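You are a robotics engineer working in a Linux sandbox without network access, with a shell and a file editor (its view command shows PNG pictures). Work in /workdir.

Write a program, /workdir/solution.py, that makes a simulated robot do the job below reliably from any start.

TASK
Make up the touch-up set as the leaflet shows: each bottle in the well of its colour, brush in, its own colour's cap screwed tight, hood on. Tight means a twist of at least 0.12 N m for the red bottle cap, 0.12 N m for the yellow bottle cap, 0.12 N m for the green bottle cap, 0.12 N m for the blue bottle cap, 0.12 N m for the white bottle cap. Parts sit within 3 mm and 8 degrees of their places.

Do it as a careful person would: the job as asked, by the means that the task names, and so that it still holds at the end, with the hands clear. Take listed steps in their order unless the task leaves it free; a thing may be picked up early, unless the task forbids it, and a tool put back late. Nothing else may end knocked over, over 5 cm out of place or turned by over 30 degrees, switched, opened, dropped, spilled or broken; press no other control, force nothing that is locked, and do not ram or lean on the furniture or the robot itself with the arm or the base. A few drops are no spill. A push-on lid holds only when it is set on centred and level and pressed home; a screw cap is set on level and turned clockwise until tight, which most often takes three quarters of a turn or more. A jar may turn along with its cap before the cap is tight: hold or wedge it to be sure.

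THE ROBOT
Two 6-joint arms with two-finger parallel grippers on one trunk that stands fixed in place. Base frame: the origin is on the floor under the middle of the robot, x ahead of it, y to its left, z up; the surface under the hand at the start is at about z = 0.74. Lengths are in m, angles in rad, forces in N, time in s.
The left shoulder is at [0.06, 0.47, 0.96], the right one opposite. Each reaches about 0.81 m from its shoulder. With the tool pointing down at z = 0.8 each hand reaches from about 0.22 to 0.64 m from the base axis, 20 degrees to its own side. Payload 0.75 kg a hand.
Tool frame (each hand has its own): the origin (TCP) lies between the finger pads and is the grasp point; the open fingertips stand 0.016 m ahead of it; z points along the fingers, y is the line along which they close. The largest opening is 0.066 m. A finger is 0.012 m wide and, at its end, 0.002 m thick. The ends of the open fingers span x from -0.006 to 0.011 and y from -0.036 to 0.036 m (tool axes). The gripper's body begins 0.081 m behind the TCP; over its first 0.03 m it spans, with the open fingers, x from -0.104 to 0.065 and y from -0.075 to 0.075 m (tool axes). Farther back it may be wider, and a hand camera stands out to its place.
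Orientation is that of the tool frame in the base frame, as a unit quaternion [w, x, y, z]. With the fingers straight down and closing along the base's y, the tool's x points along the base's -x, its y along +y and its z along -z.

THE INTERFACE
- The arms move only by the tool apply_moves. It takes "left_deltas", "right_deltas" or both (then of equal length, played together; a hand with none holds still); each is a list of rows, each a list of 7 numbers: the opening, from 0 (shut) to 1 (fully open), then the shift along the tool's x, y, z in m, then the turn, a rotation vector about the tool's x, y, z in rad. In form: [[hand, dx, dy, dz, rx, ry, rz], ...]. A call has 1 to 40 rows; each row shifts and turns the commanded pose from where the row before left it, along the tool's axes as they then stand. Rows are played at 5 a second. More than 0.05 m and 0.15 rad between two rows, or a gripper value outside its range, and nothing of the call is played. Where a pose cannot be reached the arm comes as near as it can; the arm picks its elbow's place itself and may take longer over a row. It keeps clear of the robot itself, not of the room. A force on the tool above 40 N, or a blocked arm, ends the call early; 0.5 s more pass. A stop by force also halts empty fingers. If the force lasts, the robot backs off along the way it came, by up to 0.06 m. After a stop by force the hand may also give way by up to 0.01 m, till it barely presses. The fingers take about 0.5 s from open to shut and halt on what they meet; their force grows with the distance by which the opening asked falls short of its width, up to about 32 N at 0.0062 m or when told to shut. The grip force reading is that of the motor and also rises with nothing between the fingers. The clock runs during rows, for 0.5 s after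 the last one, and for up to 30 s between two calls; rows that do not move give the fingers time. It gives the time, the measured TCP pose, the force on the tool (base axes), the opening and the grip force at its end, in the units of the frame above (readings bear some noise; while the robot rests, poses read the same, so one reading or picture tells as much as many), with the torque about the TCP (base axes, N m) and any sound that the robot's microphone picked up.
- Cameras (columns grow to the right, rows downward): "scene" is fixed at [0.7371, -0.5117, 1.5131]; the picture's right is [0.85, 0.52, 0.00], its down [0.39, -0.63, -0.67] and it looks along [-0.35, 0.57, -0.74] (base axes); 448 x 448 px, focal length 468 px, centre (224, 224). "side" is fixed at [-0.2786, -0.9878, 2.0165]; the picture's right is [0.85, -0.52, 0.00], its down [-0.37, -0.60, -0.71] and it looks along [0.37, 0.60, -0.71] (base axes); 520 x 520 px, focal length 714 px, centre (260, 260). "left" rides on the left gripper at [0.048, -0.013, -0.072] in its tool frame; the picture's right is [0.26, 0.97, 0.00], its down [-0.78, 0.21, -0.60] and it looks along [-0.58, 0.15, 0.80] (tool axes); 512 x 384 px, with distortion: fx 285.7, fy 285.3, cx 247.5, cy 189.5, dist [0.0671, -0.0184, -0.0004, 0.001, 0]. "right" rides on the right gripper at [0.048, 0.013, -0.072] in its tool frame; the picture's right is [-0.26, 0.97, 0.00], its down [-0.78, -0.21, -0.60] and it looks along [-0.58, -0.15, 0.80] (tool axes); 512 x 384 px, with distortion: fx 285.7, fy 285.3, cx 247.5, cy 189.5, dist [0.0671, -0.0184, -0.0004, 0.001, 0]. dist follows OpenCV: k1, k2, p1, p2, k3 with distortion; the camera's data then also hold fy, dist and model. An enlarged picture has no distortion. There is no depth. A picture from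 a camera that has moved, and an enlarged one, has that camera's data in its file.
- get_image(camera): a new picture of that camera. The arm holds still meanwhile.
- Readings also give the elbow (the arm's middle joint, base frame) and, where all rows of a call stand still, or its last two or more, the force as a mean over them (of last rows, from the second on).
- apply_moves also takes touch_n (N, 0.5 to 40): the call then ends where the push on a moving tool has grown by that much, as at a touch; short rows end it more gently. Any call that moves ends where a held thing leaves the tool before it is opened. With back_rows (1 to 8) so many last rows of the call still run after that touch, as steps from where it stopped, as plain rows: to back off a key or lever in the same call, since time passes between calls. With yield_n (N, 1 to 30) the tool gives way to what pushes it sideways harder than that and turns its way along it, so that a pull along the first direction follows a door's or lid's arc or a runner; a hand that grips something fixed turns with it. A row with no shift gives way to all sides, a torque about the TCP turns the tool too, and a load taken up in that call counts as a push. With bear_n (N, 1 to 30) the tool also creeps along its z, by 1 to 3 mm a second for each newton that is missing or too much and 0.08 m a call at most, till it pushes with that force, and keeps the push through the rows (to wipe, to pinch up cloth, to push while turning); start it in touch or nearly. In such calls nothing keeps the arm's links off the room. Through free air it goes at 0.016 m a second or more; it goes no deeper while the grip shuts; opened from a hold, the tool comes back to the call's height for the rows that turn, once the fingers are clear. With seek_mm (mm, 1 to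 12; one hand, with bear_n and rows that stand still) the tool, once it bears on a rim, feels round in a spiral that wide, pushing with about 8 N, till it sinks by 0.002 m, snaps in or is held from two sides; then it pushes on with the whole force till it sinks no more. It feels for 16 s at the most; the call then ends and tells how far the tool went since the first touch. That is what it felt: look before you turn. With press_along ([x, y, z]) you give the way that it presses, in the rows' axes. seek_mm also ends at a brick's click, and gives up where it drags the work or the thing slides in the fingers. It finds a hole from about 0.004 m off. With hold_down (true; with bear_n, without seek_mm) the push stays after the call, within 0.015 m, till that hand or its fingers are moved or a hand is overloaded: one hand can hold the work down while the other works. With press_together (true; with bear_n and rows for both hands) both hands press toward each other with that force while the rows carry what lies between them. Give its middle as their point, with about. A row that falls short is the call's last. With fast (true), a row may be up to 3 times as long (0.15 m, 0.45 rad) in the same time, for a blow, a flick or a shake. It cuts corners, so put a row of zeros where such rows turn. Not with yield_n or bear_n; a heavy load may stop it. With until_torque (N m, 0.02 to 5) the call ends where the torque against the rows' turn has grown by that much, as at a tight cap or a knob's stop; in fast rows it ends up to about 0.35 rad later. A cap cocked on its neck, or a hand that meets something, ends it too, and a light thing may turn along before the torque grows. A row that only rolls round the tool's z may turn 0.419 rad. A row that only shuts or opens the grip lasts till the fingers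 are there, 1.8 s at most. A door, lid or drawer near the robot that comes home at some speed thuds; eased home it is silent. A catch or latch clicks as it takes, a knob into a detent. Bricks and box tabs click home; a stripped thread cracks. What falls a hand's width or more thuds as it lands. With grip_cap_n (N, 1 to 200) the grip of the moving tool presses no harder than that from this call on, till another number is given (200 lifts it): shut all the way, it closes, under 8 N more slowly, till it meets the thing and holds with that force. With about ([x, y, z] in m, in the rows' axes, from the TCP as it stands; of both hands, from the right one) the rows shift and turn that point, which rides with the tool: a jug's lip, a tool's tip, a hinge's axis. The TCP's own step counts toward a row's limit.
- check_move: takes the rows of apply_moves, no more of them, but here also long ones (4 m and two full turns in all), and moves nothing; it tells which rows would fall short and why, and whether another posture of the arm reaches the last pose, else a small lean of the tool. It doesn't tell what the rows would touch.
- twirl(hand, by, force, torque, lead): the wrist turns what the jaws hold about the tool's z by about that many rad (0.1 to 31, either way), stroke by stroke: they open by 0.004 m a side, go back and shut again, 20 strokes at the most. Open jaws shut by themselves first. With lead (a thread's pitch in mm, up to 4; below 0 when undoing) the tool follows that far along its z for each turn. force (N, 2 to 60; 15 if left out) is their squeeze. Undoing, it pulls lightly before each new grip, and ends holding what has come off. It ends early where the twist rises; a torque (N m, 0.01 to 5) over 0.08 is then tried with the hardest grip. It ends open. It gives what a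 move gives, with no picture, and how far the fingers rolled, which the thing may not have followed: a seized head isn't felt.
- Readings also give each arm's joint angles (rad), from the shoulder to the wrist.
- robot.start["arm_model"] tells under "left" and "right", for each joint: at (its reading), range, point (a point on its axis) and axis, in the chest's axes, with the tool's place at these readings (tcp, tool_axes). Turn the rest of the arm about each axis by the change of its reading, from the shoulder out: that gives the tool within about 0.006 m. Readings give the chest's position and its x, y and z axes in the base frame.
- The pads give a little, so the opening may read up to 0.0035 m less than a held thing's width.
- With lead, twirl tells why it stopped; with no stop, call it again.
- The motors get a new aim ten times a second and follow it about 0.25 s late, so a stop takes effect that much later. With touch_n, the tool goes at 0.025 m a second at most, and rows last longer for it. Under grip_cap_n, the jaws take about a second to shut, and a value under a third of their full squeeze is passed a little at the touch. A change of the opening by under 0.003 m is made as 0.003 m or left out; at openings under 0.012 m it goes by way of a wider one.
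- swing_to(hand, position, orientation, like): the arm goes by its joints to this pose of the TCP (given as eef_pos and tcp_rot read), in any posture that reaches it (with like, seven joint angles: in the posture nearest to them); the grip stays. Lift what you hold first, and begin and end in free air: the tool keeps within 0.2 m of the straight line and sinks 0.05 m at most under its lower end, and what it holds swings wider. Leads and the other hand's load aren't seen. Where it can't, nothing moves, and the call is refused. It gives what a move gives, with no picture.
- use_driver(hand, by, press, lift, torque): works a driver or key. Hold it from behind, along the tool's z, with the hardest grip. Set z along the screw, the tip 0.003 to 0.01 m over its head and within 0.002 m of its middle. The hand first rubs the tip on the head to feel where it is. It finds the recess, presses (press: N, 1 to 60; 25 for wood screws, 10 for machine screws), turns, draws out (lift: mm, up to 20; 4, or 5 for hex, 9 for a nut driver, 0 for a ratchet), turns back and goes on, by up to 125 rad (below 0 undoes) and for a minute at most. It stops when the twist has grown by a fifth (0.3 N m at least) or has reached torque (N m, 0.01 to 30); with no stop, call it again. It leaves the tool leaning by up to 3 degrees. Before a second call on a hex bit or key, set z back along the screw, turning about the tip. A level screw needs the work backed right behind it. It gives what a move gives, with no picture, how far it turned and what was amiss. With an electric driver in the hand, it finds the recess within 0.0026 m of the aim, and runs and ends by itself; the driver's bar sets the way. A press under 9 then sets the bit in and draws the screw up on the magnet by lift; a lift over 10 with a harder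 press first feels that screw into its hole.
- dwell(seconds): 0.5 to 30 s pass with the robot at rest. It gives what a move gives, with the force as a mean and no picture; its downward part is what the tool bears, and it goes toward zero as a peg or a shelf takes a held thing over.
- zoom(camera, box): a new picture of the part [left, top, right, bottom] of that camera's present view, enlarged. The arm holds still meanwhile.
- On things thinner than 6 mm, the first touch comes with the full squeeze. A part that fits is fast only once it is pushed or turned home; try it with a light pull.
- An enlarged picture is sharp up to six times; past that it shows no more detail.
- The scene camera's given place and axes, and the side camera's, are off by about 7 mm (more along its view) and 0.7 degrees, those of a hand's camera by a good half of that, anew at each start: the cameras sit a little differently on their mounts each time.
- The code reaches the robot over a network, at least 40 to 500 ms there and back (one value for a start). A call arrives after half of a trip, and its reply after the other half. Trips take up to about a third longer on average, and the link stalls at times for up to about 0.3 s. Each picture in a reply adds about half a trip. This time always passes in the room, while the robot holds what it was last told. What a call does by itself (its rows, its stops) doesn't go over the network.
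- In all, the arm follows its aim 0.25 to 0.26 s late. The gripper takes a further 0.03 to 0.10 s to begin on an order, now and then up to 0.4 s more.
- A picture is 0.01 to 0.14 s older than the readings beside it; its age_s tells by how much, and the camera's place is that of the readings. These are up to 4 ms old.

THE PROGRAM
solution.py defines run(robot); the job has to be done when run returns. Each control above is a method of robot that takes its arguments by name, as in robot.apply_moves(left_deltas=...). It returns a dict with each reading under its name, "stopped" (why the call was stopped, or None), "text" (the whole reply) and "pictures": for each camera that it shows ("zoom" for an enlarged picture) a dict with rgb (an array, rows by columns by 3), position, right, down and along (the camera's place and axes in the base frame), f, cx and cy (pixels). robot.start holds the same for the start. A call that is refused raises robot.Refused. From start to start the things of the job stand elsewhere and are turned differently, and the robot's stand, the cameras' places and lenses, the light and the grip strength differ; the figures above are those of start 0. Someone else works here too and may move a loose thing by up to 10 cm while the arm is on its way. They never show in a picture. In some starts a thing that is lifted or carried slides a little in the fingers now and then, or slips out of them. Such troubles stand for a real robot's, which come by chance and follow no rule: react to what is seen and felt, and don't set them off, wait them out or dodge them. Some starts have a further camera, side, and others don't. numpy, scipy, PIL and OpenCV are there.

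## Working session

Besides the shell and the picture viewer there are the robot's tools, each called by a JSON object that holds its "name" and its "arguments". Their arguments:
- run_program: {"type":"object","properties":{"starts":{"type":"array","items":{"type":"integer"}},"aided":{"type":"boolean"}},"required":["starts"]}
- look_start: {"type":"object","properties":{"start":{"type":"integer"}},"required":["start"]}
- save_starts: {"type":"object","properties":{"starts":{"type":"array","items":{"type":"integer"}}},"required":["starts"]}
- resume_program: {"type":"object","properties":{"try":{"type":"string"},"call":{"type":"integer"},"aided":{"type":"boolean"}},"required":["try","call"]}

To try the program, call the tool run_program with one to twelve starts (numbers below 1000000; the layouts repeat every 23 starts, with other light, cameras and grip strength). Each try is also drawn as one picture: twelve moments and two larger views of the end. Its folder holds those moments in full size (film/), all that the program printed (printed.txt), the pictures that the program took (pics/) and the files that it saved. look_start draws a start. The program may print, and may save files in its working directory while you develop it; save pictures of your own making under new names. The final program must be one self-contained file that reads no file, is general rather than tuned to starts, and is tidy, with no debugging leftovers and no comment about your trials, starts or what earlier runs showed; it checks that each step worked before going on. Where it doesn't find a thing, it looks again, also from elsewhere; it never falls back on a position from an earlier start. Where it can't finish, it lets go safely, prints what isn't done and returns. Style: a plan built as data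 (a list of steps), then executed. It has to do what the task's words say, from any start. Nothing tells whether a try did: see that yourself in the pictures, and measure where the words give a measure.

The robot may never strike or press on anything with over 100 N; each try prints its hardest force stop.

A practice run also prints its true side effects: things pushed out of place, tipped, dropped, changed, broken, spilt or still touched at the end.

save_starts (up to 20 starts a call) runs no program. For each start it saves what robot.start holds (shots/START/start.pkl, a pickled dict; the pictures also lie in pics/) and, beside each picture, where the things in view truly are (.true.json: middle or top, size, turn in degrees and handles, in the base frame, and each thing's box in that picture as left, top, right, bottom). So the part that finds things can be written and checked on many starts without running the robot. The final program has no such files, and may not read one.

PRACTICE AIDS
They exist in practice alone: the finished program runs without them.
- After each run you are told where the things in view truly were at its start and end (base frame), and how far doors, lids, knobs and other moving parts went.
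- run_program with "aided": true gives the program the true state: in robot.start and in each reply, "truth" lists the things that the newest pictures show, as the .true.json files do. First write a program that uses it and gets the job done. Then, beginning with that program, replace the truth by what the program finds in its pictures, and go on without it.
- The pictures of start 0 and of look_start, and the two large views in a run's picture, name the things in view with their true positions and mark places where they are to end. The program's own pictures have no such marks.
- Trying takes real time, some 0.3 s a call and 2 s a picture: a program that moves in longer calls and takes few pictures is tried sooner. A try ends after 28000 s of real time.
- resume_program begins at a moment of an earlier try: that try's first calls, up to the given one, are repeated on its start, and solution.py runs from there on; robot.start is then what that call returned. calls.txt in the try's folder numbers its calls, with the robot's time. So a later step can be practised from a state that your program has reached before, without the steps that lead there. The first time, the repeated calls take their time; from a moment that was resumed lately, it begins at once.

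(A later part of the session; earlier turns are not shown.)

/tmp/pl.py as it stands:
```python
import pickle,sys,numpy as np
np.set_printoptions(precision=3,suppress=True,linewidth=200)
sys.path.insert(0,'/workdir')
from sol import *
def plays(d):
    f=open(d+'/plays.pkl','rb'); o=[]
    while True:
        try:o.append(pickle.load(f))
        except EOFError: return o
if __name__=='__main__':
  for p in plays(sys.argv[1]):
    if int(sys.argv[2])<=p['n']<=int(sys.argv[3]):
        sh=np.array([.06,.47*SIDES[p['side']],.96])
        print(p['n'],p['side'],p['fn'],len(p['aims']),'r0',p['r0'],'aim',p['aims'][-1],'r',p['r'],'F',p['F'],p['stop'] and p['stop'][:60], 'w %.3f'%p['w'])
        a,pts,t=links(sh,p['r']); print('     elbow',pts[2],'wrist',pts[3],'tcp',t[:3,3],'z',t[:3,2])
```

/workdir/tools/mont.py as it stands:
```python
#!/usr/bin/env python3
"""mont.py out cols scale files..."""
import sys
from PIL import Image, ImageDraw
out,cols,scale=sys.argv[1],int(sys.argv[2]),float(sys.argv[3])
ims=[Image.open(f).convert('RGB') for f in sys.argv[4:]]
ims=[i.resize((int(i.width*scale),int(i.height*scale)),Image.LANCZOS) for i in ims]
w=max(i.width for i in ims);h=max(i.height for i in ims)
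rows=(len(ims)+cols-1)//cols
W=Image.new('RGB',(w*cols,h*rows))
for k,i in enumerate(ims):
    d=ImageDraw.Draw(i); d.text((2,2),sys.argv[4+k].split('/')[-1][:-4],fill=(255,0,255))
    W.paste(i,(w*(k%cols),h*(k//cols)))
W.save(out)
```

```bash
cd /workdir && awk '/step red cap/,/strokes/' runs/028_start230/log.txt | cut -c1-170 | sed 's/ cpu[0-9]*//'; echo; awk '/step red cap/,/strokes/' runs/028_start241/log.txt | cut -c1-170| sed 's/ cpu[0-9]*//'; python3 - <<'P'
import glob,re
for d in sorted(glob.glob('/workdir/runs/028_start*')):
    step=None;out=[]
    for l in open(d+'/log.txt'):
        if '] step ' in l: out.append([l.split('step ')[1].strip(),0,0])
        elif out and ' tray ' in l and 'pic' in l and not out[-1][2]: out[-1][1]+=1
        elif 'TROUBLE' in l: out[-1][2]=1
    print(d[-3:],[(o[0][:22],o[1]) for o in out if o[1]>1 and not o[2]])
P
```

```text
[507 1104s] step red cap screwed tight
[507 1104s] plan red cap 17.0 right w26 tilt45>45 to [0.494 0.123 0.829] checks 4
[509 1107s] pic 108 locate red cap 1.00 74 1.00 [ 1.3 -0.5  0.   0.   0.  -0.2] | true-est [-1.5  5.6 -0.5] yaw -3 tilt 0
[511 1110s] at grip [ 0.8 -0.3  0.9  0.3  0.1  0.2]
[512 1111s] take red cap width 24.5 of 26.0 open 42
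[515 1116s] pic 109 load red cap 0.97 91 1 [ 0.7  0.2 -0.7 -0.1 -0.   0.2] | true-est [-5.1  7.1  0.2] yaw -33 tilt 0
[516 1116s] pic 110 tray 0.00 0 0.00
[517 1116s] pic 111 locate red bottle 0.00 0 0.00 [0. 0. 0. 0. 0. 0.] | true-est [-8.6  8.2 -0.4] yaw -90 tilt 0
[518 1118s] steer z 27 miss [-1.2 -0.4 -3.2] F [1.9 2.6 1.7]
[519 1119s] steer z 14 miss [-1.   1.   6.3] F [-9.  -9.9  7.5]
[520 1120s] steer z 42 miss [1.7 0.4 2.8] F [ 1.   1.1 -3.8]
[521 1120s] pic 112 load red cap 0.95 92 1 [ 0.   0.  -0.1  0.   0.   0. ] | true-est [-5.9  6.5  0.1] yaw -33 tilt 0
[522 1120s] pic 113 tray 0.00 0 0.00
[523 1120s] pic 114 locate red bottle 0.00 0 0.00 [0. 0. 0. 0. 0. 0.] | true-est [-7.6  8.2 -0.4] yaw -90 tilt 0
[524 1123s] steer z 27 miss [-1.2  0.4 -1.5] F [2.5 2.5 2.5]
[525 1124s] steer z 14 miss [-2.   1.9  4.7] F [-7.9 -8.7  7.1]
[526 1126s] steer z 42 miss [-0.5  0.9  0.8] F [ 0.   0.4 -3. ]
[527 1126s] pic 115 load red cap 0.95 92 1 [ 0.  0. -0. -0. -0.  0.] | true-est [-5.5  6.7  0.3] yaw -33 tilt 0
[528 1126s] pic 116 tray 0.00 0 0.00
[529 1126s] pic 117 locate red bottle 0.00 0 0.00 [ 0.1 -0.4  0.3 -0.1 -0.1 -0.5] | true-est [-7.7  8.6 -0.7] yaw -91 tilt 0
[530 1128s] steer z 27 miss [-0.1 -1.4 -2.1] F [-2.2 -3.3  2.2]
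[531 1129s] steer z 14 miss [1.  0.4 8.7] F [ -9.9 -10.4   6.7]
[532 1130s] steer z 43 miss [ 0.4 -0.1  0.3] F [-1.1 -0.5 -4.2]
[533 1130s] pic 118 load red cap 0.95 92 1 [ 0.  0. -0.  0.  0.  0.] | true-est [-5.8  6.8  0.3] yaw -33 tilt 0
[534 1130s] pic 119 tray 0.00 0 0.00
[535 1130s] pic 120 locate red bottle 0.00 0 0.00 [0. 0. 0. 0. 0. 0.] | true-est [-7.6  8.2 -0.4] yaw -91 tilt 0
[536 1132s] steer z 27 miss [-0.   0.5  2.3] F [ 9.2 12.4 -1.9]
[537 1134s] steer z 14 miss [-0.5  0.9 -0.7] F [0.4 3.  3. ]
[538 1135s] steer z 3 miss [-0.7  1.7  1. ] F [-3.1 -3.   6.3]
[538 1135s] cap [-2.4  1.8 -0.5]
[538 1135s] cap [-2.4  1.8 -0.5]
[538 1135s] cap [-2.4  1.8 -0.5]
[541 1138s] pic 121 locate red cap 0.96 108 0.93 [-2.1  1.9 -0.  -0.   0.1 -0. ] | true-est [-5.5  7.2  0. ] yaw -33 tilt 0
[544 1148s] pic 122 locate red cap 0.78 80 0.69 [-1.5 -1.  -0.2 -0.  -0.  -0.1] | true-est [-4.   8.3  0.2] yaw -33 tilt 0
[544 1148s] strokes left 28 tilt 0

[540 1164s] step red cap screwed tight
[540 1164s] plan red cap 16.8 right w26 tilt45>45 to [0.479 0.13  0.829] checks 4
[542 1183s] pic 146 locate red cap 1.00 73 1.00 [-0.3 -0.4 -0.6 -0.1  0.  -0.4] | true-est [5.8 1.8 0.3] yaw 71 tilt 0
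[544 1186s] at grip [-2.  -1.5  0.5  0.1  0.3 -0.2]
[545 1188s] take red cap width 24.3 of 26.0 open 42
[548 1194s] pic 147 load red cap 1.00 81 1 [-0.4 -0.4  0.3  0.  -0.3 -0.2] | true-est [5.6 1.7 0.4] yaw 50 tilt 1
[549 1194s] pic 148 tray 0.00 0 0.00
[550 1194s] pic 149 locate red bottle 0.00 0 0.00 [0. 0. 0. 0. 0. 0.] | true-est [7.1 0.8 0. ] yaw -91 tilt 0
[551 1197s] steer z 27 miss [1.1 2.2 6.2] F [-1.1 -2.8  2.3]
[552 1198s] steer z 14 miss [-0.7  2.   7.8] F [ -7.7 -10.4   6.8]
[553 1200s] steer z 42 miss [1.8 0.2 5.7] F [ 0.3 -0.9 -3.3]
[554 1200s] pic 150 load red cap 1.00 80 1 [-0. -0.  0. -0. -0.  0.] | true-est [ 5.2  1.3 -0.3] yaw 49 tilt 1
[555 1200s] pic 151 tray 0.00 0 0.00
[556 1200s] pic 152 locate red bottle 0.00 0 0.00 [0. 0. 0. 0. 0. 0.] | true-est [7.1 0.8 0. ] yaw -91 tilt 0
[557 1203s] steer z 27 miss [-2.3 -0.5 -1.1] F [1.8 2.2 2.4]
[558 1205s] steer z 14 miss [-0.6  0.4  8.4] F [ -7.4 -11.1   6.1]
[559 1206s] steer z 42 miss [-1.3  1.   0.8] F [ 0.3  0.7 -3.4]
[560 1206s] pic 153 load red cap 1.00 80 1 [-0. -0.  0. -0. -0.  0.] | true-est [5.5 1.4 0.1] yaw 50 tilt 1
[561 1206s] pic 154 tray 0.00 0 0.00
[562 1206s] pic 155 locate red bottle 0.00 0 0.00 [0. 0. 0. 0. 0. 0.] | true-est [7.1 0.8 0. ] yaw -90 tilt 0
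[563 1209s] steer z 27 miss [-1.1 -1.4 -2.2] F [ -8.4 -10.8   1. ]
[564 1211s] steer z 14 miss [ 0.9 -0.1  5.8] F [-5.4 -9.   4.9]
[565 1212s] steer z 3 miss [ 0.3 -0.7  0.7] F [-3.4 -5.3  6.6]
[565 1212s] cap [ 3.1 -0.3 -0.8]
[565 1212s] cap [ 3.1 -0.3 -0.8]
[565 1212s] cap [ 3.1 -0.3 -0.8]
[568 1216s] pic 156 locate red cap 0.97 108 0.92 [ 1.   0.1  0.2 -0.1  0.1 -0. ] | true-est [ 5.1  1.6 -0.2] yaw 49 tilt 0
[571 1225s] pic 157 locate red cap 0.73 90 0.67 [ 1.   0.1 -0.  -0.1  0.   0. ] | true-est [ 4.1  1.5 -0.2] yaw 49 tilt 0
[571 1225s] strokes left 28 tilt 0
230 [('red cap screwed tight', 4)]
233 [('yellow cap screwed tig', 2)]
235 [('green bottle into its ', 3), ('blue bottle into its w', 4), ('yellow bottle into its', 2), ('a brush into the green', 2), ('yellow cap screwed tig', 2)]
238 []
239 [('yellow bottle into its', 4), ('hood on', 2)]
241 [('blue cap screwed tight', 2), ('yellow cap screwed tig', 5), ('red cap screwed tight', 3), ('white cap screwed tigh', 2)]
244 [('red bottle into its we', 5)]
245 []
246 [('red cap screwed tight', 2)]
247 [('blue bottle into its w', 4), ('yellow bottle into its', 2), ('red bottle into its we', 2), ('yellow cap screwed tig', 4), ('red cap screwed tight', 2)]
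249 []
250 [('yellow bottle into its', 5), ('hood on', 3)]
```

```bash
cd /workdir && python3 tools/mont.py /tmp/m.png 3 1 runs/028_start230/tr/0109.jpg runs/028_start230/tr/0110.jpg runs/028_start230/tr/0111.jpg runs/028_start230/tr/0121.jpg runs/028_start241/tr/0148.jpg runs/028_start241/tr/0103.jpg; awk '/step red bottle/,/step a brush/' runs/028_start244/log.txt | cut -c1-170 | sed 's/ cpu[0-9]*//'; awk '/step yellow bottle/,/step white/' runs/028_start250/log.txt | cut -c1-170 | sed 's/ cpu[0-9]*//'
```

```text
[169 309s] step red bottle into its well
[169 309s] plan red bottle 10.0 left w30 tilt0>0 to [0.311 0.329 0.78 ] checks 3
[169 309s] plan brush 14.8 left w16 tilt13>0 to [0.509 0.229 0.76 ] checks 172
[169 309s] plan brush 17.5 left w16 tilt18>15 to [0.389 0.274 0.76 ] checks 158
[169 309s] plan red bottle 10.4 left w30 tilt0>0 to [0.483 0.129 0.792] checks 4
[172 329s] pic 46 locate red bottle 0.93 160 0.87 [-0.6  1.6 -0.3 -0.2  0.2 -1.1] | true-est [ 2.8 -0.4 -0.1] yaw 154 tilt 0
[174 332s] at grip [-0.6 -0.6 -0.1  0.1  0.2  0. ]
[175 333s] take red bottle width 29.6 of 30.0 open 46
[178 339s] pic 47 load red bottle 0.85 137 1 [ 0.9 -0.4  1.6 -0.3  0.8 -0.2] | true-est [ 4.1 -1.1  2.2] yaw -90 tilt 0
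[179 339s] pic 48 tray 0.59 139 0.58
[180 342s] steer z 23 miss [0.6 0.4 0.3] F [1.  0.3 2.6]
[181 343s] steer z 10 miss [0.6 0.4 4.8] F [ 0.4  0.8 16.1]
[182 345s] steer z 38 miss [ 0.1 -0.3 -1. ] F [ 0.3  0.  -5.1]
[183 345s] pic 49 load red bottle 0.84 137 1 [ 0.  -0.1 -0.1  0.1  0.  -0.1] | true-est [ 4.5 -0.8  2. ] yaw -90 tilt 1
[184 345s] pic 50 tray 0.58 220 0.56
[185 348s] steer z 23 miss [1.  1.8 0.4] F [ 1.  -0.8  1.5]
[186 350s] steer z 10 miss [0.9 1.3 5.5] F [-0.7  1.8 11.5]
[187 351s] steer z 38 miss [-0.  -0.6 -0.5] F [-0.1  0.5 -4.2]
[188 351s] pic 51 load red bottle 0.87 137 1 [ 0.  -0.  -0.1  0.1 -0.  -0. ] | true-est [ 4.  -1.5  1.1] yaw -90 tilt 1
[189 351s] pic 52 tray 0.53 196 0.51
[190 354s] steer z 23 miss [2.3 0.6 0.5] F [ 1.1 -2.1  1.6]
[191 355s] steer z 10 miss [3.1 0.9 5.7] F [ 2.7  0.5 14.9]
[192 357s] steer z 38 miss [-0.5  0.   0.2] F [-1.1 -0.4 -5.6]
[193 357s] pic 53 load red bottle 0.86 137 1 [-0.  0.  0.  0.  0.  0.] | true-est [ 4.2 -1.3  1.9] yaw -90 tilt 1
[194 357s] pic 54 tray 0.62 246 0.60
[195 359s] steer z 23 miss [ 0.8 -0.3  1.9] F [ 1.4 -1.4  1.2]
[196 361s] steer z 10 miss [ 1.6 -1.5  6.2] F [ 2.1 -0.9 14.6]
[197 362s] steer z 38 miss [ 0.6 -1.1  1.7] F [-1.1  0.7 -4. ]
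[198 362s] pic 55 load red bottle 0.91 137 1 [ 0.1 -0.1 -0.2 -0.   0.2  0. ] | true-est [ 4.3 -1.3  1. ] yaw -90 tilt 1
[199 362s] pic 56 tray 0.64 214 0.61
[200 366s] steer z 23 miss [ 0.5  1.1 -0.1] F [ 1.1 -0.7  2.1]
[201 367s] steer z 10 miss [-0.3  0.3 -0.4] F [-0.6  0.1  1.8]
[202 368s] steer z -2 miss [-0.1  0.1  0.9] F [ 2.4 -0.6  7.4]
[205 371s] pic 57 locate red bottle 0.91 134 0.90 [-1.5  0.4 -0.1  0.  -0.2  0.5] | true-est [ 3.9 -0.6  0.1] yaw -90 tilt 0
[205 371s] step a brush into the green bottle
[120 214s] step yellow bottle into its well
[120 214s] plan yellow bottle 10.3 left w30 tilt7>8 to [0.319 0.076 0.781] checks 3
[120 214s] plan yellow bottle 10.3 left w30 tilt7>8 to [0.319 0.076 0.781] checks 3
[120 214s] plan yellow bottle 10.3 left w30 tilt7>8 to [0.319 0.076 0.781] checks 3
[120 214s] plan yellow bottle 11.9 left w30 tilt0>0 to [0.491 0.08  0.792] checks 4
[122 223s] pic 37 locate yellow bottle 0.97 157 0.93 [ 0.   0.6 -0.5  0.1 -0.1 -0.7] | true-est [-4.8 -0.7  0.1] yaw 63 tilt 0
[124 226s] at grip [-0.7  1.  -0.4  0.1  0.2  0. ]
[125 227s] take yellow bottle width 29.6 of 30.0 open 46
[128 234s] pic 38 load yellow bottle 0.85 136 1 [ 0.7  0.5 -0.2 -0.1  0.3  0.4] | true-est [-4.3 -0.3  0.8] yaw -91 tilt 1
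[129 234s] pic 39 tray 0.84 81 0.82
[130 237s] steer z 24 miss [0.4 0.8 1. ] F [0.2 0.3 1.1]
[131 238s] steer z 11 miss [ 0.8 -1.9  4.1] F [ 5.9 -7.7 11.3]
[132 239s] steer z -1 miss [ 1.2 -5.4 14. ] F [ 2.4 -6.9 13.2]
[133 241s] steer z 39 miss [0.6 2.  0.8] F [-0.4  0.3 -3.8]
[134 241s] pic 40 load yellow bottle 0.80 141 1 [ 2.3 -0.  -2.6  0.3 13.1 -0.2] | true-est [-4.  -0.6  0.3] yaw -90 tilt 14
[135 241s] pic 41 tray 0.84 74 0.81
[136 244s] steer z 24 miss [-1.8  3.  -3.9] F [ 9.7 -8.2 -2.2]
[137 245s] steer z 11 miss [ 0.8 -0.4  6.9] F [-12.9   8.8   4.4]
[138 246s] steer z -1 miss [ 1.  -0.9 17.7] F [-4.5  4.6 21.3]
[139 248s] steer z 39 miss [ 0.   1.5 -3.4] F [ 0.1  0.2 -5. ]
[140 248s] pic 42 load yellow bottle 0.78 143 1 [ 0.2 -0.  -0.6  0.2  1.6 -0.1] | true-est [-5.2  0.1  0.8] yaw -90 tilt 2
[141 248s] pic 43 tray 0.84 48 0.78
[142 251s] steer z 24 miss [-0.9  2.6  0.5] F [-1.8  0.   0.4]
[143 252s] steer z 11 miss [3.  0.  8.3] F [-5.3  6.2  5.6]
[144 253s] steer z 39 miss [-1.1  1.4 -1.4] F [ 0.1  0.  -4.4]
[145 253s] pic 44 load yellow bottle 0.76 143 1 [ 0.1 -0.  -0.   0.1 -0.1 -0.2] | true-est [-4.4 -0.3  0.7] yaw -90 tilt 1
[146 253s] pic 45 tray 0.84 48 0.76
[147 255s] steer z 24 miss [-1.2  2.2  0.8] F [ 0.8 -0.7  1.6]
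[148 256s] steer z 11 miss [ 1.2 -0.1  6.7] F [-6.4  7.9  6. ]
[149 258s] steer z 39 miss [-1.   0.2 -0.9] F [ 2.2 -1.4 -5. ]
[150 258s] pic 46 load yellow bottle 0.79 139 1 [-0.5 -0.   0.9  0.3  0.7 -0.1] | true-est [-4.7 -0.1  1.1] yaw -90 tilt 1
[151 258s] pic 47 tray 0.79 56 0.71
[152 260s] steer z 24 miss [-0.5  0.8  0.2] F [ 1.9 -0.2  2.6]
[153 262s] steer z 11 miss [ 0.1 -1.1  1.8] F [-0.1 -2.9  2.8]
[154 263s] steer z -1 miss [ 0.4 -0.7  2.4] F [ 0.7 -3.2  3.1]
[157 265s] pic 48 locate yellow bottle 0.87 116 0.80 [0.6 0.7 0.3 0.  0.  0.3] | true-est [-4.2 -0.6 -0.3] yaw -90 tilt 0
[158 265s] orient yellow bottle [ 4. nan nan nan] after 1
[158 265s] step white bottle into its well
```

View /tmp/m.png

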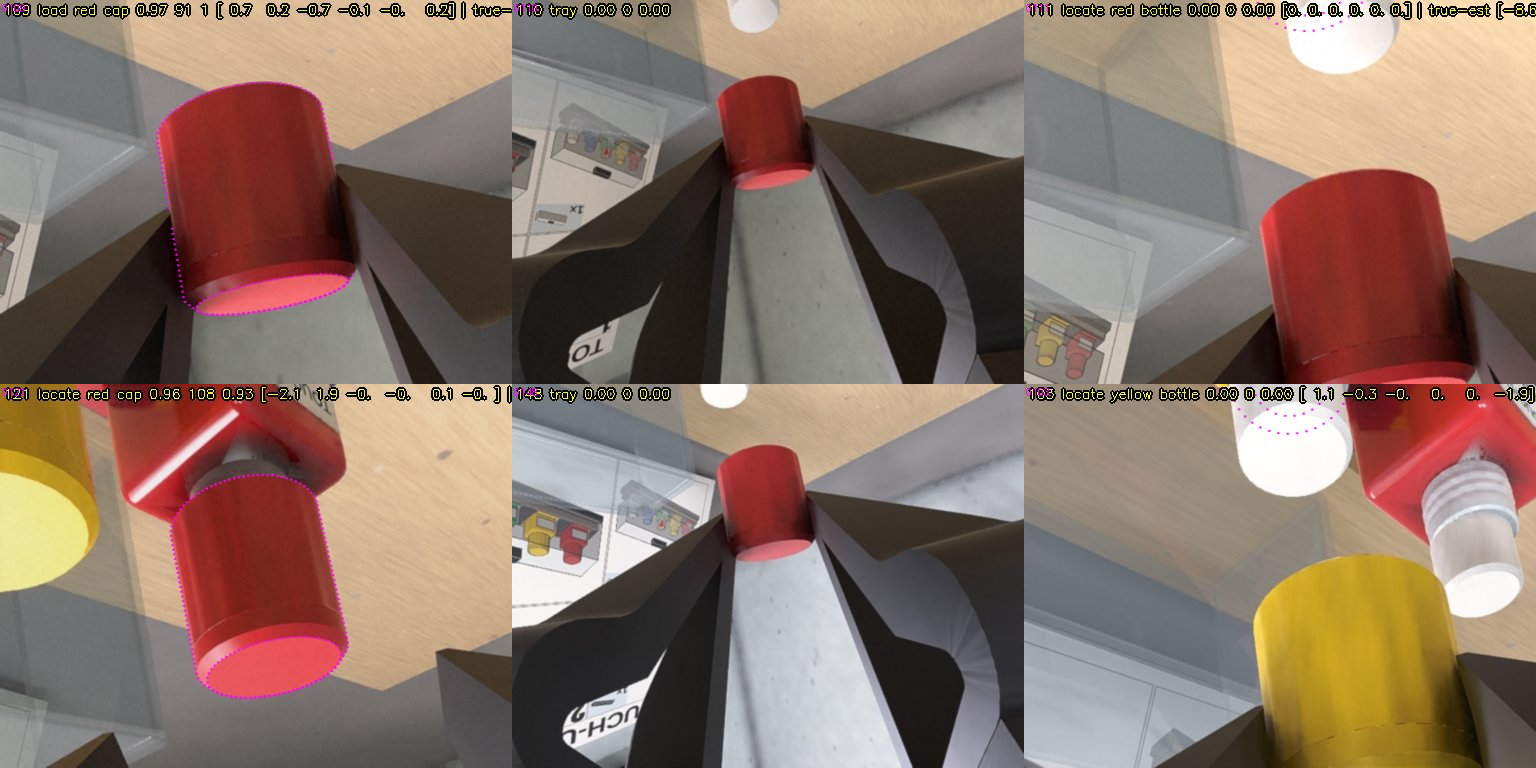

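```bash
cd /workdir && awk '/step green bottle/,/step yellow/' runs/028_start235/log.txt | grep -v plan| cut -c1-150 | sed 's/ cpu[0-9]*//'; awk '/step yellow bottle/,/step white/' runs/028_start239/log.txt | grep -v plan| cut -c1-150 | sed 's/ cpu[0-9]*//'; python3 tools/mont.py /tmp/m.png 3 1 runs/028_start244/tr/0047.jpg runs/028_start244/tr/0048.jpg runs/028_start244/tr/0054.jpg runs/028_start250/tr/0039.jpg runs/028_start250/tr/0040.jpg runs/028_start250/tr/0043.jpg
```

```text
[77 146s] step green bottle into its well
[79 160s] pic 28 locate green bottle 0.62 152 0.48 [-0.3 -0.2 -0.4 -0.1  0.2 -0.2] | true-est [-0.1  1.1 -0.8] yaw 119 tilt 0
[81 163s] at grip [-0.  -0.8 -0.1 -0.1 -0.1 -0. ]
[82 164s] take green bottle width 29.5 of 30.0 open 46
[85 170s] pic 29 load green bottle 0.86 142 1 [-1.2 -0.   1.   0.9 -4.  -0.2] | true-est [ 2.6  3.5 -0. ] yaw 179 tilt 5
[86 170s] pic 30 tray 0.88 163 0.88
[87 172s] steer z 24 miss [-1.4  0.   0.2] F [-11.9   8.3  -0.8]
[88 174s] steer z 11 miss [ 1.6 -2.7  7.7] F [-5.7  3.7  7.3]
[89 175s] steer z 39 miss [-0.8 -0.   1.2] F [-1.1  0.6 -4.5]
[90 175s] pic 31 load green bottle 0.92 124 1 [-0.2 -0.1  0.4  0.9  0.1  0.2] | true-est [2.2 3.2 0.2] yaw 178 tilt 1
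[91 175s] pic 32 tray 0.86 171 0.84
[92 178s] steer z 24 miss [ 0.9 -1.4  1.5] F [-8.8  7.  -0.5]
[93 179s] steer z 11 miss [-1.8  0.6 -3.5] F [ 4.7 -2.6  1.6]
[94 181s] steer z -1 miss [-1.9  0.6  0.4] F [-9.8  7.9  6. ]
[97 183s] pic 33 locate green bottle 0.97 114 0.96 [-2.   0.6 -0.2  0.1 -0.1 -1.2] | true-est [2.9 3.4 0.2] yaw 179 tilt 0
[103 192s] orient green bottle [-4.  -1.4 -2.5  8.8] after 4
[105 201s] pic 34 locate green bottle 0.90 125 0.86 [ 0.9 -0.1  0.3 -0.1  0.   0.3] | true-est [ 1.9  3.6 -0.1] yaw 179 tilt 0
[107 204s] at grip [-0.3  0.4  0.1 -0.2 -0.4  0. ]
[108 206s] take green bottle width 29.1 of 30.0 open 46
[111 211s] pic 35 load green bottle 0.80 131 1 [-1.2 -0.   0.6  0.  -0.5 -0.2] | true-est [2.9 4.  0.1] yaw -89 tilt 1
[112 211s] pic 36 tray 0.83 155 0.81
[113 213s] steer z 24 miss [-0.9  1.6 -2. ] F [ 1.6 -1.9  1.7]
[114 215s] steer z 11 miss [-2.1  1.2 -3.1] F [ 2.4 -0.4  1.9]
[115 216s] steer z -1 miss [-1.6  1.5  1.6] F [-4.9  3.7  5.7]
[118 219s] pic 37 locate green bottle 0.90 126 0.86 [-0.5 -0.4  0.   0.  -0.   0.6] | true-est [ 2.8  3.6 -0.1] yaw -89 tilt 0
[118 219s] step blue bottle into its well
[120 232s] pic 38 locate blue bottle 1.00 160 1.00 [ 0.5 -1.3 -0.7  0.1 -0.  -1.1] | true-est [1.8 3.8 0.4] yaw -68 tilt 0
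[122 235s] at grip [-0.3  0.8 -0.7  0.   0.1  0. ]
[123 237s] take blue bottle width 29.3 of 30.0 open 46
[126 241s] pic 39 load blue bottle 0.97 143 1 [-1.   0.1  0.   0.  -0.1 -0. ] | true-est [2.9 4.9 0.6] yaw -90 tilt 0
[127 241s] pic 40 tray 0.76 110 0.69
[128 243s] steer z 24 miss [-2.4  1.3 -3.2] F [-8.2  6.   0.3]
[129 245s] steer z 11 miss [ 0.  -0.3  6.2] F [-13.4  10.1   5.3]
[130 246s] steer z -1 miss [ 0.1 -1.  17. ] F [-6.   6.4 19.2]
[131 248s] steer z 39 miss [-0.4  2.5 -1.9] F [-0.8  1.7 -4.6]
[132 248s] pic 41 load blue bottle 0.98 146 1 [-0.5 -0.  -0.2 -0.2 -1.7 -0.1] | true-est [2.3 4.5 0.4] yaw -90 tilt 2
[133 248s] pic 42 tray 0.81 105 0.74
[134 250s] steer z 24 miss [-0.2  0.7 -0.1] F [13.7 -9.1 -2.5]
[135 252s] steer z 11 miss [ 0.6 -0.3  5.9] F [ 3.3 -1.  10.9]
[136 253s] steer z 39 miss [-0.5  1.4 -2.4] F [-1.1  0.  -5.3]
[137 253s] pic 43 load blue bottle 0.98 146 1 [-0.   0.  -0.1 -0.1 -0.1 -0. ] | true-est [2.8 5.1 0.3] yaw -90 tilt 1
[138 253s] pic 44 tray 0.80 110 0.73
[139 255s] steer z 24 miss [ 0.3  1.4 -0.1] F [ 1.  -1.2  1.3]
[140 257s] steer z 11 miss [ 1.1 -0.5  6.2] F [-1.9  0.5  5.8]
[141 258s] steer z -1 miss [ 4.1 -4.  17.6] F [ 5.9 -2.1 17.6]
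[142 260s] steer z 39 miss [-1.9 -1.7 -2. ] F [-0.2 -0.7 -4.8]
[143 260s] pic 45 load blue bottle 0.98 147 1 [-0.2 -0.  -0.3 -0.  -1.3 -0. ] | true-est [2.1 5.1 0.3] yaw -90 tilt 1
[144 260s] pic 46 tray 0.81 109 0.78
[145 262s] steer z 24 miss [-0.3  0.  -1.5] F [13.6 -9.2 -2. ]
[146 264s] steer z 11 miss [-0.5  1.8 -3.3] F [ 4.  -3.6  1.1]
[147 265s] steer z -1 miss [0.2 1.2 1.4] F [-3.1  3.6  5. ]
[150 268s] pic 47 locate blue bottle 0.99 161 0.98 [-1.  -1.   0.1  0.1 -0.1 -0.3] | true-est [ 2.6  4.5 -0.1] yaw -90 tilt 0
[150 268s] step yellow bottle into its well
[104 176s] step yellow bottle into its well
[107 186s] pic 36 locate yellow bottle 0.75 139 0.72 [-0.1  2.4 -1.2  0.3  0.   0.4] | true-est [ 4.4 -4.   1.2] yaw -74 tilt 90
[109 189s] at grip [-0.6 -0.5  0.2  0.1  0.1 -0.1]
[110 191s] take yellow bottle width 29.3 of 30.0 open 46
[113 199s] pic 37 load yellow bottle 0.87 131 1 [-0.2 -0.2  0.5  0.2 -0.1  0.3] | true-est [ 1.2 -2.9 -0.2] yaw -90 tilt 1
[114 199s] pic 38 tray 0.79 89 0.70
[115 202s] steer z 23 miss [-1.4 -0.7  0.5] F [ 1.7 -1.9  2. ]
[116 203s] steer z 10 miss [0.  0.2 5.5] F [-12.5   9.9   9.4]
[117 205s] steer z 38 miss [-2.  -0.4 -2.6] F [ 6.1 -2.  -4.8]
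[118 205s] pic 39 load yellow bottle 0.87 132 1 [-0.  -0.2 -0.1  0.3  0.   0.2] | true-est [ 0.7 -3.2  0.4] yaw -90 tilt 1
[119 205s] pic 40 tray 0.76 88 0.67
[120 208s] steer z 23 miss [-1.6 -1.4  0.6] F [-7.2  4.3  1.8]
[121 209s] steer z 10 miss [-0.8 -0.7  5.2] F [-14.4   9.3  10.4]
[122 210s] steer z 38 miss [ 1.1 -0.7  0.2] F [ 1.  -2.1 -4.4]
[123 210s] pic 41 load yellow bottle 0.88 132 1 [ 0.  -0.1 -0.1  0.2  0.   0. ] | true-est [ 1.1 -3.6  0.2] yaw -90 tilt 1
[124 210s] pic 42 tray 0.76 85 0.70
[125 213s] steer z 23 miss [ 0.1 -1.   0.2] F [-5.5  2.6  2.4]
[126 215s] steer z 10 miss [ 1.8 -1.8  6.8] F [1.3 0.3 5.9]
[127 216s] steer z -2 miss [ 6.1 -2.4 17.9] F [-11.9  11.7  17.2]
[128 218s] steer z 38 miss [-2.2 -1.3 -0.9] F [ 7.8 -4.1 -4.2]
[129 218s] pic 43 load yellow bottle 0.92 131 1 [-0.1  0.  -0.2 -0.2 -1.3 -0.1] | true-est [ 1.4 -2.7 -0.3] yaw -90 tilt 2
[130 218s] pic 44 tray 0.78 85 0.68
[131 221s] steer z 23 miss [0.5 0.  0.7] F [ 1.3 -1.3  2. ]
[132 222s] steer z 10 miss [0.5 0.6 0.6] F [ 1.9 -1.4  1.2]
[133 223s] steer z -2 miss [0.3 0.3 1.8] F [-5.1  4.6  3. ]
[136 226s] pic 45 locate yellow bottle 0.95 118 0.92 [-0.6 -0.5  0.1 -0.   0.1 -0. ] | true-est [ 1.  -3.1 -0.1] yaw -90 tilt 0
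[136 226s] step white bottle into its well
```

View /tmp/m.png

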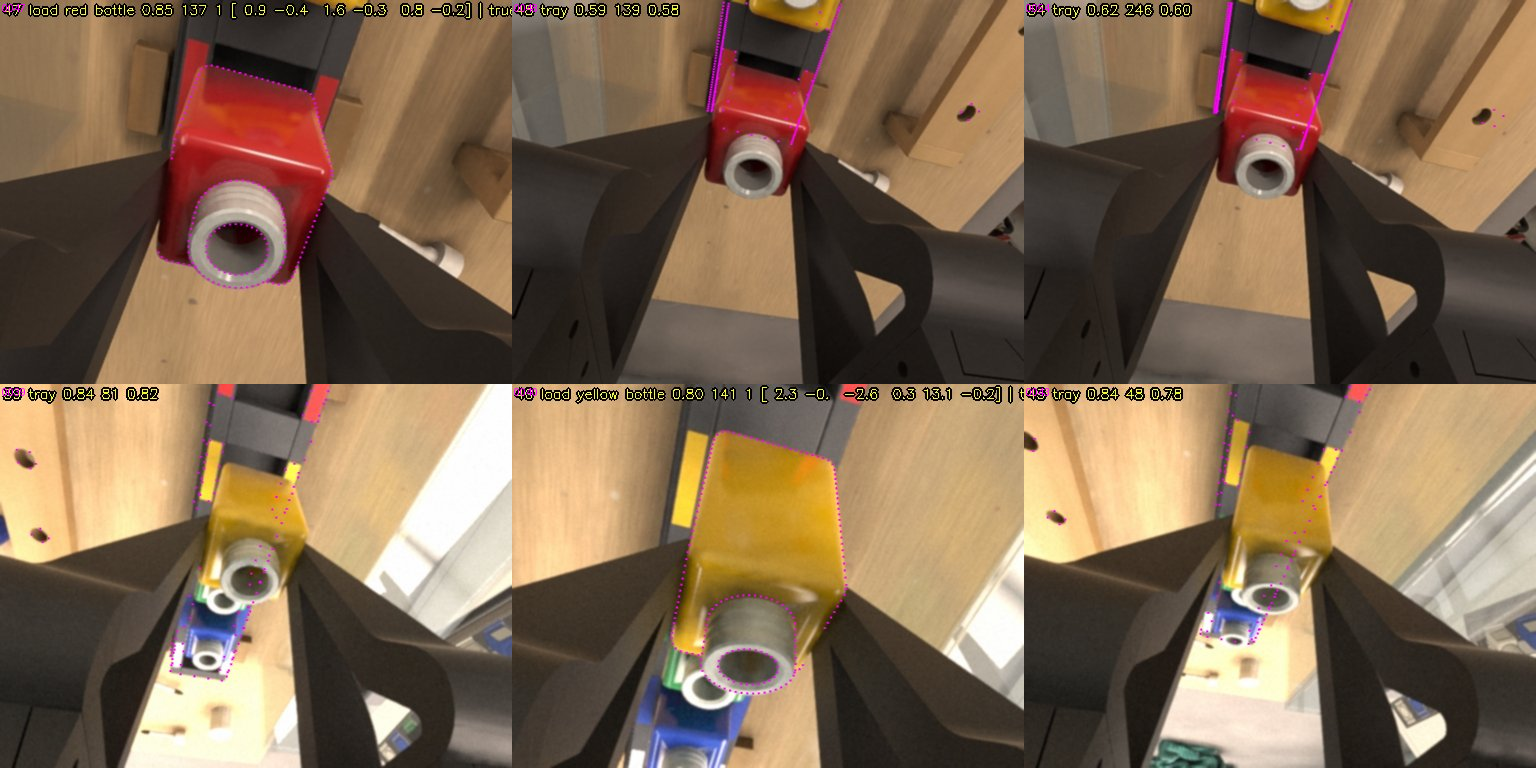

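```bash
cd /workdir && for s in 239 250; do awk '/step hood/,/END/' runs/028_start$s/log.txt | cut -c1-170 | sed 's/ cpu[0-9]*//'; done; grep -h "plan hood" runs/02[78]_start*/log.txt | grep "0.813" | sed 's/.*plan//' | cut -c1-100
```

```text
[554 1242s] step hood on
[554 1242s] plan hood 12.9 left w50 tilt37>37 to [0.485 0.033 0.813] checks 4
[557 1253s] pic 121 locate hood 1.00 113 1.00 [ 1.9  0.5 -0.7  0.  -0.2  0.1] | true-est [-0.4 -4.2 -0. ] yaw -90 tilt 0
[559 1256s] at grip [-0.9  0.8 -0.8  0.2  0.   0.1]
[560 1258s] take hood width 49.5 of 50.0 open 66
[563 1261s] pic 122 load hood 0.89 139 1 [-1.5 -0.3 -0.1 -0.1  0.1  0.1] | true-est [-0.8 -3.7  0.9] yaw -90 tilt 1
[564 1261s] pic 123 tray 0.61 56 0.59
[565 1265s] steer z 40 miss [-3.7  0.3 -1.7] F [ 1.2 -2.4 -0.4]
[566 1265s] pic 124 load hood 0.90 139 1 [-0. -0. -0.  0. -0. -0.] | true-est [-0.7 -3.1  0.7] yaw -90 tilt 1
[567 1267s] steer z 38 miss [-2.3 -0.1 -3.4] F [-8.8 10.1 -2. ]
[568 1268s] steer z 29 miss [-2.2 -0.1 -2.2] F [-8.3 10.5 -2.5]
[569 1270s] steer z 19 miss [-3.5  1.1 -3. ] F [-3.7  4.9  0.2]
[570 1271s] steer z 19 miss [ 1.6  2.2 -3.1] F [ 10.7 -11.2  -2.9]
[571 1273s] steer z 12 miss [1.7 0.4 5. ] F [ 5.8 -9.5 -1.8]
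[572 1274s] steer z -1 miss [ 3.4 -3.7 18.3] F [-2.1  1.5 14.7]
[573 1276s] steer z 45 miss [ 2.   2.5 -1.8] F [ 0.8 -0.4 -6.5]
[574 1276s] pic 125 load hood 0.87 148 1 [ 1.6  0.1 -3.1  0.1  0.  -0.1] | true-est [-2.1 -3.5 -3. ] yaw -89 tilt 3
[575 1276s] pic 126 tray 0.62 61 0.55
[576 1279s] steer z 40 miss [-2.3 -2.3 -1.1] F [ 1.6 -1.4  0.3]
[577 1279s] pic 127 load hood 0.86 150 1 [ 0.1 -0.  -0.2 -0.  -0.   0. ] | true-est [-2.3 -3.2 -3.5] yaw -90 tilt 3
[578 1281s] steer z 38 miss [-1.2 -0.1 -0.4] F [-8.1 10.  -1.9]
[579 1282s] steer z 29 miss [-0.3  0.9  0.2] F [-8.8 12.2 -2.7]
[580 1284s] steer z 18 miss [-0.8  1.1 -2.3] F [-4.5  4.5  0.8]
[581 1285s] steer z 18 miss [ 1.6  2.7 -1. ] F [ 12.1 -13.   -3.8]
[582 1287s] steer z 11 miss [ 0.6  1.3 -1.3] F [ 7.9 -9.9 -3.4]
[583 1288s] steer z -1 miss [ 2.  -0.2  6.3] F [-11.6  14.8   5.5]
[586 1291s] pic 128 locate hood 0.98 110 0.92 [ 1.  -0.8  0.2 -0.   0.   0.1] | true-est [-0.3 -3.9 -0.2] yaw -90 tilt 0
[587 1298s] END rss 320
[584 1187s] step hood on
[584 1187s] plan hood 13.5 left w50 tilt45>45 to [0.491 0.032 0.813] checks 4
[586 1192s] pic 126 locate hood 0.78 117 0.73 [ 1.1  0.2 -0.3 -0.   0.  -0.1] | true-est [-6.1 -0.7 -0.2] yaw -90 tilt 0
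[588 1195s] at grip [-0.3  0.4 -1.2  0.3  0.2  0. ]
[589 1197s] take hood width 49.8 of 50.0 open 66
[592 1200s] pic 127 load hood 0.68 150 2 [-0.4  0.6 -0.8  0.3 -0.   0.3] | true-est [-6.2 -0.2  0.2] yaw -90 tilt 1
[593 1200s] pic 128 tray 0.00 0 0.00
[594 1203s] steer z 40 miss [-0.7 -0.6 -1.8] F [ 1.  -0.5  0.2]
[595 1203s] pic 129 load hood 0.61 150 2 [ 0.1  0.  -0.1  0.1 -0.   0.1] | true-est [-5.2 -0.7 -0.2] yaw -90 tilt 0
[596 1205s] steer z 38 miss [-1.2 -0.2 -2.1] F [-4.9  8.4 -1.6]
[597 1207s] steer z 29 miss [-1.  -0.5 -1. ] F [-7.6  9.5 -2.4]
[598 1208s] steer z 19 miss [-1.7 -0.8 -0.3] F [-1.3 -1.   1. ]
[599 1209s] steer z 19 miss [ 0.8 -0.8 -3.4] F [  8.7 -10.9  -4.5]
[600 1211s] steer z 12 miss [ 2.3 -0.8  7.1] F [ 5.4 -8.5 -1. ]
[601 1212s] steer z -1 miss [ 6.8 -1.1 17.7] F [-1.2  2.8 11.2]
[602 1214s] steer z 45 miss [-0.4  0.3 -3.2] F [ 1.2 -0.6 -5.6]
[603 1214s] pic 130 load hood 0.56 149 2 [-0.5  0.  -0.6  0.2 -0.   0.2] | true-est [-9.9 -0.4  0.4] yaw -90 tilt 6
[604 1214s] pic 131 tray 0.00 0 0.00
[605 1216s] steer z 40 miss [-0.1 -0.3 -0.2] F [-0.8 -0.8  1.4]
[606 1216s] pic 132 load hood 0.64 149 2 [ 0.1  0.  -0.2  0.1 -0.   0.1] | true-est [-9.6 -0.2  0.1] yaw -90 tilt 6
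[607 1218s] steer z 38 miss [ 0.3  2.2 -1.7] F [-6.2  8.8 -2.6]
[608 1219s] steer z 29 miss [-1.5 -0.1 -0.8] F [-7.3  8.9 -1.8]
[609 1221s] steer z 19 miss [ 1.3 -0.9  4.7] F [-0.2 -3.1  5.9]
[610 1222s] steer z 19 miss [ 2.3 -2.8  4.5] F [  7.3 -10.4   0. ]
[611 1224s] steer z 12 miss [ 1.4 -1.4  8.1] F [ 4.6 -9.   2.2]
[612 1225s] steer z -1 miss [ 5.6 -4.7 20.1] F [-7.1  6.5 11.8]
[613 1227s] steer z 45 miss [ 0.6  1.5 -5.1] F [ 0.3 -2.3 -5.7]
[614 1227s] pic 133 load hood 0.57 149 2 [-1.1 -0.1 -1.2 -0.1 -0.  -0.1] | true-est [-10.1  -0.3   0.3] yaw -89 tilt 6
[615 1227s] pic 134 tray 0.00 0 0.00
[616 1229s] steer z 40 miss [-0.7  2.   0.2] F [ 5.7 -6.2 -4.5]
[617 1229s] pic 135 load hood 0.57 149 2 [ 0.1 -0.  -0.2 -0.  -0.  -0. ] | true-est [-9.6 -0.3  0.7] yaw -89 tilt 6
[618 1231s] steer z 38 miss [-1.3  0.4 -3.5] F [-4.8  6.6 -1.1]
[619 1232s] steer z 29 miss [-0.1 -0.6 -1.5] F [-7.7  8.9 -2.1]
[620 1234s] steer z 19 miss [ 1.9 -0.5  1.5] F [ 0.8 -2.6  1.5]
[621 1235s] steer z 19 miss [ 0.7  0.3 -3.4] F [  9.3 -10.6  -2.5]
[622 1237s] steer z 12 miss [-0.8  0.3 -3.7] F [  7.1 -10.7  -6.2]
[623 1238s] steer z -1 miss [-2.7 -1.2  3. ] F [-5.7  6.2  3.6]
[626 1240s] pic 136 locate hood 0.77 121 0.70 [-0.5 -0.1 -0.2 -0.  -0.   0.2] | true-est [-5.8 -0.5  0.2] yaw -90 tilt 0
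[627 1245s] END rss 306
 hood 11.6 left w50 tilt30>30 to [0.493 0.079 0.813] checks 4
 hood 18.2 left w50 tilt60>60 to [0.532 0.032 0.813] checks 4
 hood 11.6 left w50 tilt30>30 to [0.484 0.03  0.813] checks 4
 hood 12.8 left w50 tilt37>37 to [0.481 0.033 0.813] checks 4
 hood 13.4 left w50 tilt45>45 to [0.493 0.033 0.813] checks 4
 hood 13.7 left w50 tilt45>45 to [0.492 0.026 0.813] checks 4
 hood 12.6 left w50 tilt38>37 to [0.474 0.031 0.813] checks 4
 hood 20.7 right w50 tilt7>0 to [0.362 0.006 0.802] | left w50 tilt8>7 to [0.536 0.123 0.813] checks
 hood 10.4 left w50 tilt8>7 to [0.536 0.123 0.813] checks 4
 hood 10.3 left w50 tilt8>7 to [0.536 0.123 0.813] checks 4
 hood 10.6 left w50 tilt15>15 to [0.536 0.123 0.813] checks 4
 hood 10.6 left w50 tilt15>15 to [0.536 0.123 0.813] checks 4
 hood 12.9 left w50 tilt38>37 to [0.483 0.031 0.813] checks 4
 hood 13.4 left w50 tilt45>45 to [0.488 0.03  0.813] checks 4
 hood 16.6 left w50 tilt53>52 to [0.584 0.077 0.813] checks 4
 hood 13.7 left w50 tilt45>45 to [0.489 0.025 0.813] checks 4
 hood 10.6 left w50 tilt15>15 to [0.482 0.126 0.813] checks 4
 hood 11.6 left w50 tilt30>30 to [0.535 0.124 0.813] checks 4
 hood 13.1 left w50 tilt38>37 to [0.483 0.032 0.813] checks 4
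 hood 12.9 left w50 tilt37>37 to [0.485 0.033 0.813] checks 4
 hood 13.0 left w50 tilt38>37 to [0.48  0.03  0.813] checks 4
 hood 13.1 left w50 tilt37>37 to [0.482 0.029 0.813] checks 4
 hood 21.6 right w50 tilt0>0 to [ 0.376 -0.053  0.802] | left w50 tilt23>22 to [0.536 0.124 0.813] c
 hood 11.3 left w50 tilt23>22 to [0.536 0.124 0.813] checks 4
 hood 13.3 left w50 tilt37>38 to [0.485 0.033 0.813] checks 4
 hood 13.4 left w50 tilt45>45 to [0.487 0.03  0.813] checks 4
 hood 12.0 left w50 tilt30>30 to [0.487 0.03  0.813] checks 4
 hood 11.8 left w50 tilt30>30 to [0.494 0.031 0.813] checks 4
 hood 13.5 left w50 tilt45>45 to [0.491 0.032 0.813] checks 4
```

```bash
cd /workdir && cat tools/mkset.py; cat tools/evalloc.py; cat /tmp/c3.py; ls runs/028_start241 | head -20; ls runs/028_start241/pics | tail -4; du -sh runs
```

```text
# dataset of load/locate views from a traced aided run: mkset.py out.pkl rundirs...
import sys,re,os; sys.path.insert(0,'/tmp')
from c3 import *
from pl import plays
def mk(d):
    calls=[l.split() for l in open(d+'/calls.txt')]; zs=[int(c[0]) for c in calls if c[-1]=='zoom' or 'zoom' in c]
    files=sorted(f for f in os.listdir(d+'/pics') if f.endswith('zoom.png')); zf=dict(zip(zs,files))
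    tr={}; f=open(d+'/truth.pkl','rb')
    while True:
        try:n,t,x=pickle.load(f); tr[n]=x
        except EOFError: break
    P=plays(d); cks=sorted(int(f[:4]) for f in os.listdir(d+'/ck')); W={}; res=[]; offs=[]
    lines=open(d+'/log.txt').read().split('\n')
    for i,l in enumerate(lines):
        m=re.search(r'^\[(\d+) .*pic (\d+) (load|locate) ([a-z ]+) ([\d.]+) (\d+) ([\d.]+) \[(.*?)\] \| true-est \[(.*?)\] yaw (\S+) tilt (\S+)',l)
        if not m or int(m[1]) not in zf: continue
        n=int(m[1]); dif=np.array(m[9].split(),float)*MM
        if m[3]=='locate' and 'bottle' in m[4] and float(m[5])>.8: offs.append((n,dif))
        p=[p for p in P if p['n']<n][-1]; c=[c for c in cks if c<n]
        if not c: continue
        w=W.get(c[-1]) or W.setdefault(c[-1],ck(f'{d}/ck/{c[-1]:04d}.pkl')); a=w.arms[p['side']]
        pic=json.load(open(f'{d}/pics/{zf[n][:-4]}.json')); pic['rgb']=np.zeros((384,512,3),np.uint8); v=View(pic)
        a.reading=p['r']; a.note_camera(v.told)
        if abs(a.reading-p['r']).max()>.05: continue
        kind=m[4].split()[-1]; col=m[4].split()[0] if kind in('bottle','cap') else 'dark' if kind=='hood' else 'white'
        ts=[t for t in tr.get(n,[]) if 'centre' in t and {'bottle':'touch-up bottle','cap':'bottle cap','brush':'brush','hood':'hood'}[kind] in t['name'] and (kind in('brush','hood') or col in t['name']) and t['yaw']==float(m[10]) and t['tilt']==float(m[11])]
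        if not ts: continue
        del pic['rgb']
        res.append(dict(d=d,n=n,no=int(m[2]),tag=m[3],kind=kind,col=col,sup=float(m[5]),delta=np.array(m[8].split(),float),dif=dif,true=tpose(ts[0]),pic=pic,file=f'{d}/pics/{zf[n]}',tool=a.pose,mount=a.mount,w=p['w'],fn=p['fn'],ck=c[-1],side=p['side']))
    for r in res: r['gauge']=np.median([o for n,o in sorted(offs,key=lambda x:abs(x[0]-r['n']))[:7]],0)
    return res
pickle.dump(sum((mk(d) for d in sys.argv[2:]),[]),open(sys.argv[1],'wb'))
from evalload import *
def trial(kind,part,N=3):
    R=[r for r in S if r['tag']=='locate' and r['kind']==kind and r['fn'][2]=='hover' and (r['d'][-3:],r['n']) not in (('208',395),('214',223),('209',223),('214',235),('228',251)) and length(r['dif']-r['gauge'])<.009 and (not os.environ.get('COL') or r['col']==os.environ['COL'])][part::2]; errs=[]; ims=[]
    for r in R:
        dice=np.random.default_rng(r['n']); v=view_of(r); ref=ref_of(r); w=ck(f"{r['d']}/ck/{r['ck']:04d}.pkl"); w.unexplored=[]
        if kind=='hood': ref=ref@spin(Z*np.pi/2)
        for a in w.arms.values(): a.held=None
        cand=[t for t in w.things if t.kind==kind and t.colour==r['col']]; w.things.remove(min(cand,key=lambda t:length(t.at-ref[:3,3])))
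        core=carry(ref,Z*CORES[kind]*MM); base=ref
        if kind=='brush' and 0.05<ref[2,2]<.17: base=spin(swing(ref[:3,2],unit(ref[:3,2]*(1,1,0))),core)@ref
        e=[]
        for k in range(N):
            g=shift(dice.normal(size=3)*(4,4,.5)*MM)@spin(Z*dice.normal()*4*DEG,core)@base
            t=Thing(kind,r['col'],g); ok=sol.locate(w,t,[v],tries=4)
            d=carry(t.pose,Z*CORES[kind]*MM)-core; e.append((length(d)/MM,length(swing(t.axis,ref[:3,2]))/DEG,ok,base is not ref))
            if (e[-1][0]>3.5 or e[-1][1]>5 or not ok) and len(ims)<10 and not any(x[0]>3.5 or x[1]>5 or not x[2] for x in e[:-1]): ims.append(show(v,[(t.shape,t.pose),(t.shape,ref)],f"{r['d'][-3:]} {r['n']} {k} {e[-1][0]:.1f} {e[-1][1]:.0f} {ok}"))
        errs+=e
    return np.array(errs),ims
if __name__=='__main__':
    import multiprocessing as mp
    if len(sys.argv)>2: exec(sys.argv[2],sol.__dict__)
    with mp.Pool(2) as p: res=p.starmap(trial,[(sys.argv[1],0),(sys.argv[1],1)])
    E=np.concatenate([r[0] for r in res]); ims=res[0][1]+res[1][1]; ok=E[:,2]>0
    print(sys.argv[1:],len(E),'notfound',(~ok).sum(),'pos',np.percentile(E[ok,0],[50,90,97,100]).round(1),'>3.5:',(E[ok,0]>3.5).sum(),'ang',np.percentile(E[ok,1],[50,90,97,100]).round(1),'>5:',(E[ok,1]>5).sum(),'rocked',E[:,3].sum())
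    if ims: sheet(ims[:15],'/tmp/m.png')
import sys; sys.path.insert(0,'/workdir/tools')
from offline import *
import sol
def ck(path):
    class U(pickle.Unpickler):
        def persistent_load(s,i): return None if i=='ROBOT' else PLAN[int(i[4:])] if i.startswith('STEP') else getattr(sol,i)
    return U(open(path,'rb')).load()[0][0]
def takeable(w,t):
    """least cost of any grip at the thing's place"""
    poses=likenesses(t.kind,t.pose,ROLLS); solids=w.solids(t); best=(np.inf,None)
    grips,widths,risks=G
    up=poses[:,2,:3]
    r,c=np.nonzero((abs(up@grips[:,:3,1].T)<LIM)&(up@grips[:,:3,2].T<-.42))
    for a in w.arms.values():
        tools=poses[r]@grips[c]; cost=posture_cost(a,tools)+risks[c]/2+np.where(np.isfinite(posture_cost(a,tools@BACK_OFF)+posture_cost(a,raised(tools,.03))),0,np.inf)
        for wd in np.unique(widths[c]):
            s=(widths[c]==wd)&np.isfinite(cost)
            if s.any(): cost[s]+=np.maximum(crowding_cost(a,tools[s],wd+2*SPARE,solids),crowding_cost(a,tools[s]@shift(-.02*Z),wd+2*SPARE,solids))
        if cost.min()<best[0]: best=(cost.min(),widths[c][cost.argmin()])
    return best
ROLLS=(0,13,-13); LIM=.26
if __name__=='__main__':
    w=ck('/workdir/runs/022_start0/ck/0389.pkl'); 
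    for t in w.loose():
        if t.kind=='brush': print((carry(inv(w.tray),t.at)/MM).round(1),t.axis.round(2)); b=t
    w.things=[t for t in w.things if t.home]+[b]
    if len(sys.argv)>1: exec(sys.argv[1])
    G=list(grips_of(b,HOLDS["brush"],w.arms['left'].mount)); print(takeable(w,b))
    xs=np.arange(-124,-65,8); 
    for y in (-60,):
      print('y',y,'   x',xs)
      for yaw in range(0,360,30):
        line=''
        for x in xs:
            b.pose=w.tray@frame(turn(Z*yaw*DEG)@turn(Y*np.pi/2),np.array([x,y,-22])*MM)
            c,wd=takeable(w,b)
            if c>60:
                try: l=plan_askew(w,b); c,wd=min((l.cost,-l.width),(c,wd or 0))
                except Cornered: pass
            line+='   .  ' if np.isinf(c) else '%2.0f/%-3.0f'%(wd/MM,c); line+=' '
        print('%3d'%yaw,line)
calls.txt
ck
film
film.png
log.txt
pics
plays.pkl
printed.txt
solution.py
tr
truth.pkl
733_zoom.json
733_zoom.png
742_zoom.json
742_zoom.png
4.1G	runs
```

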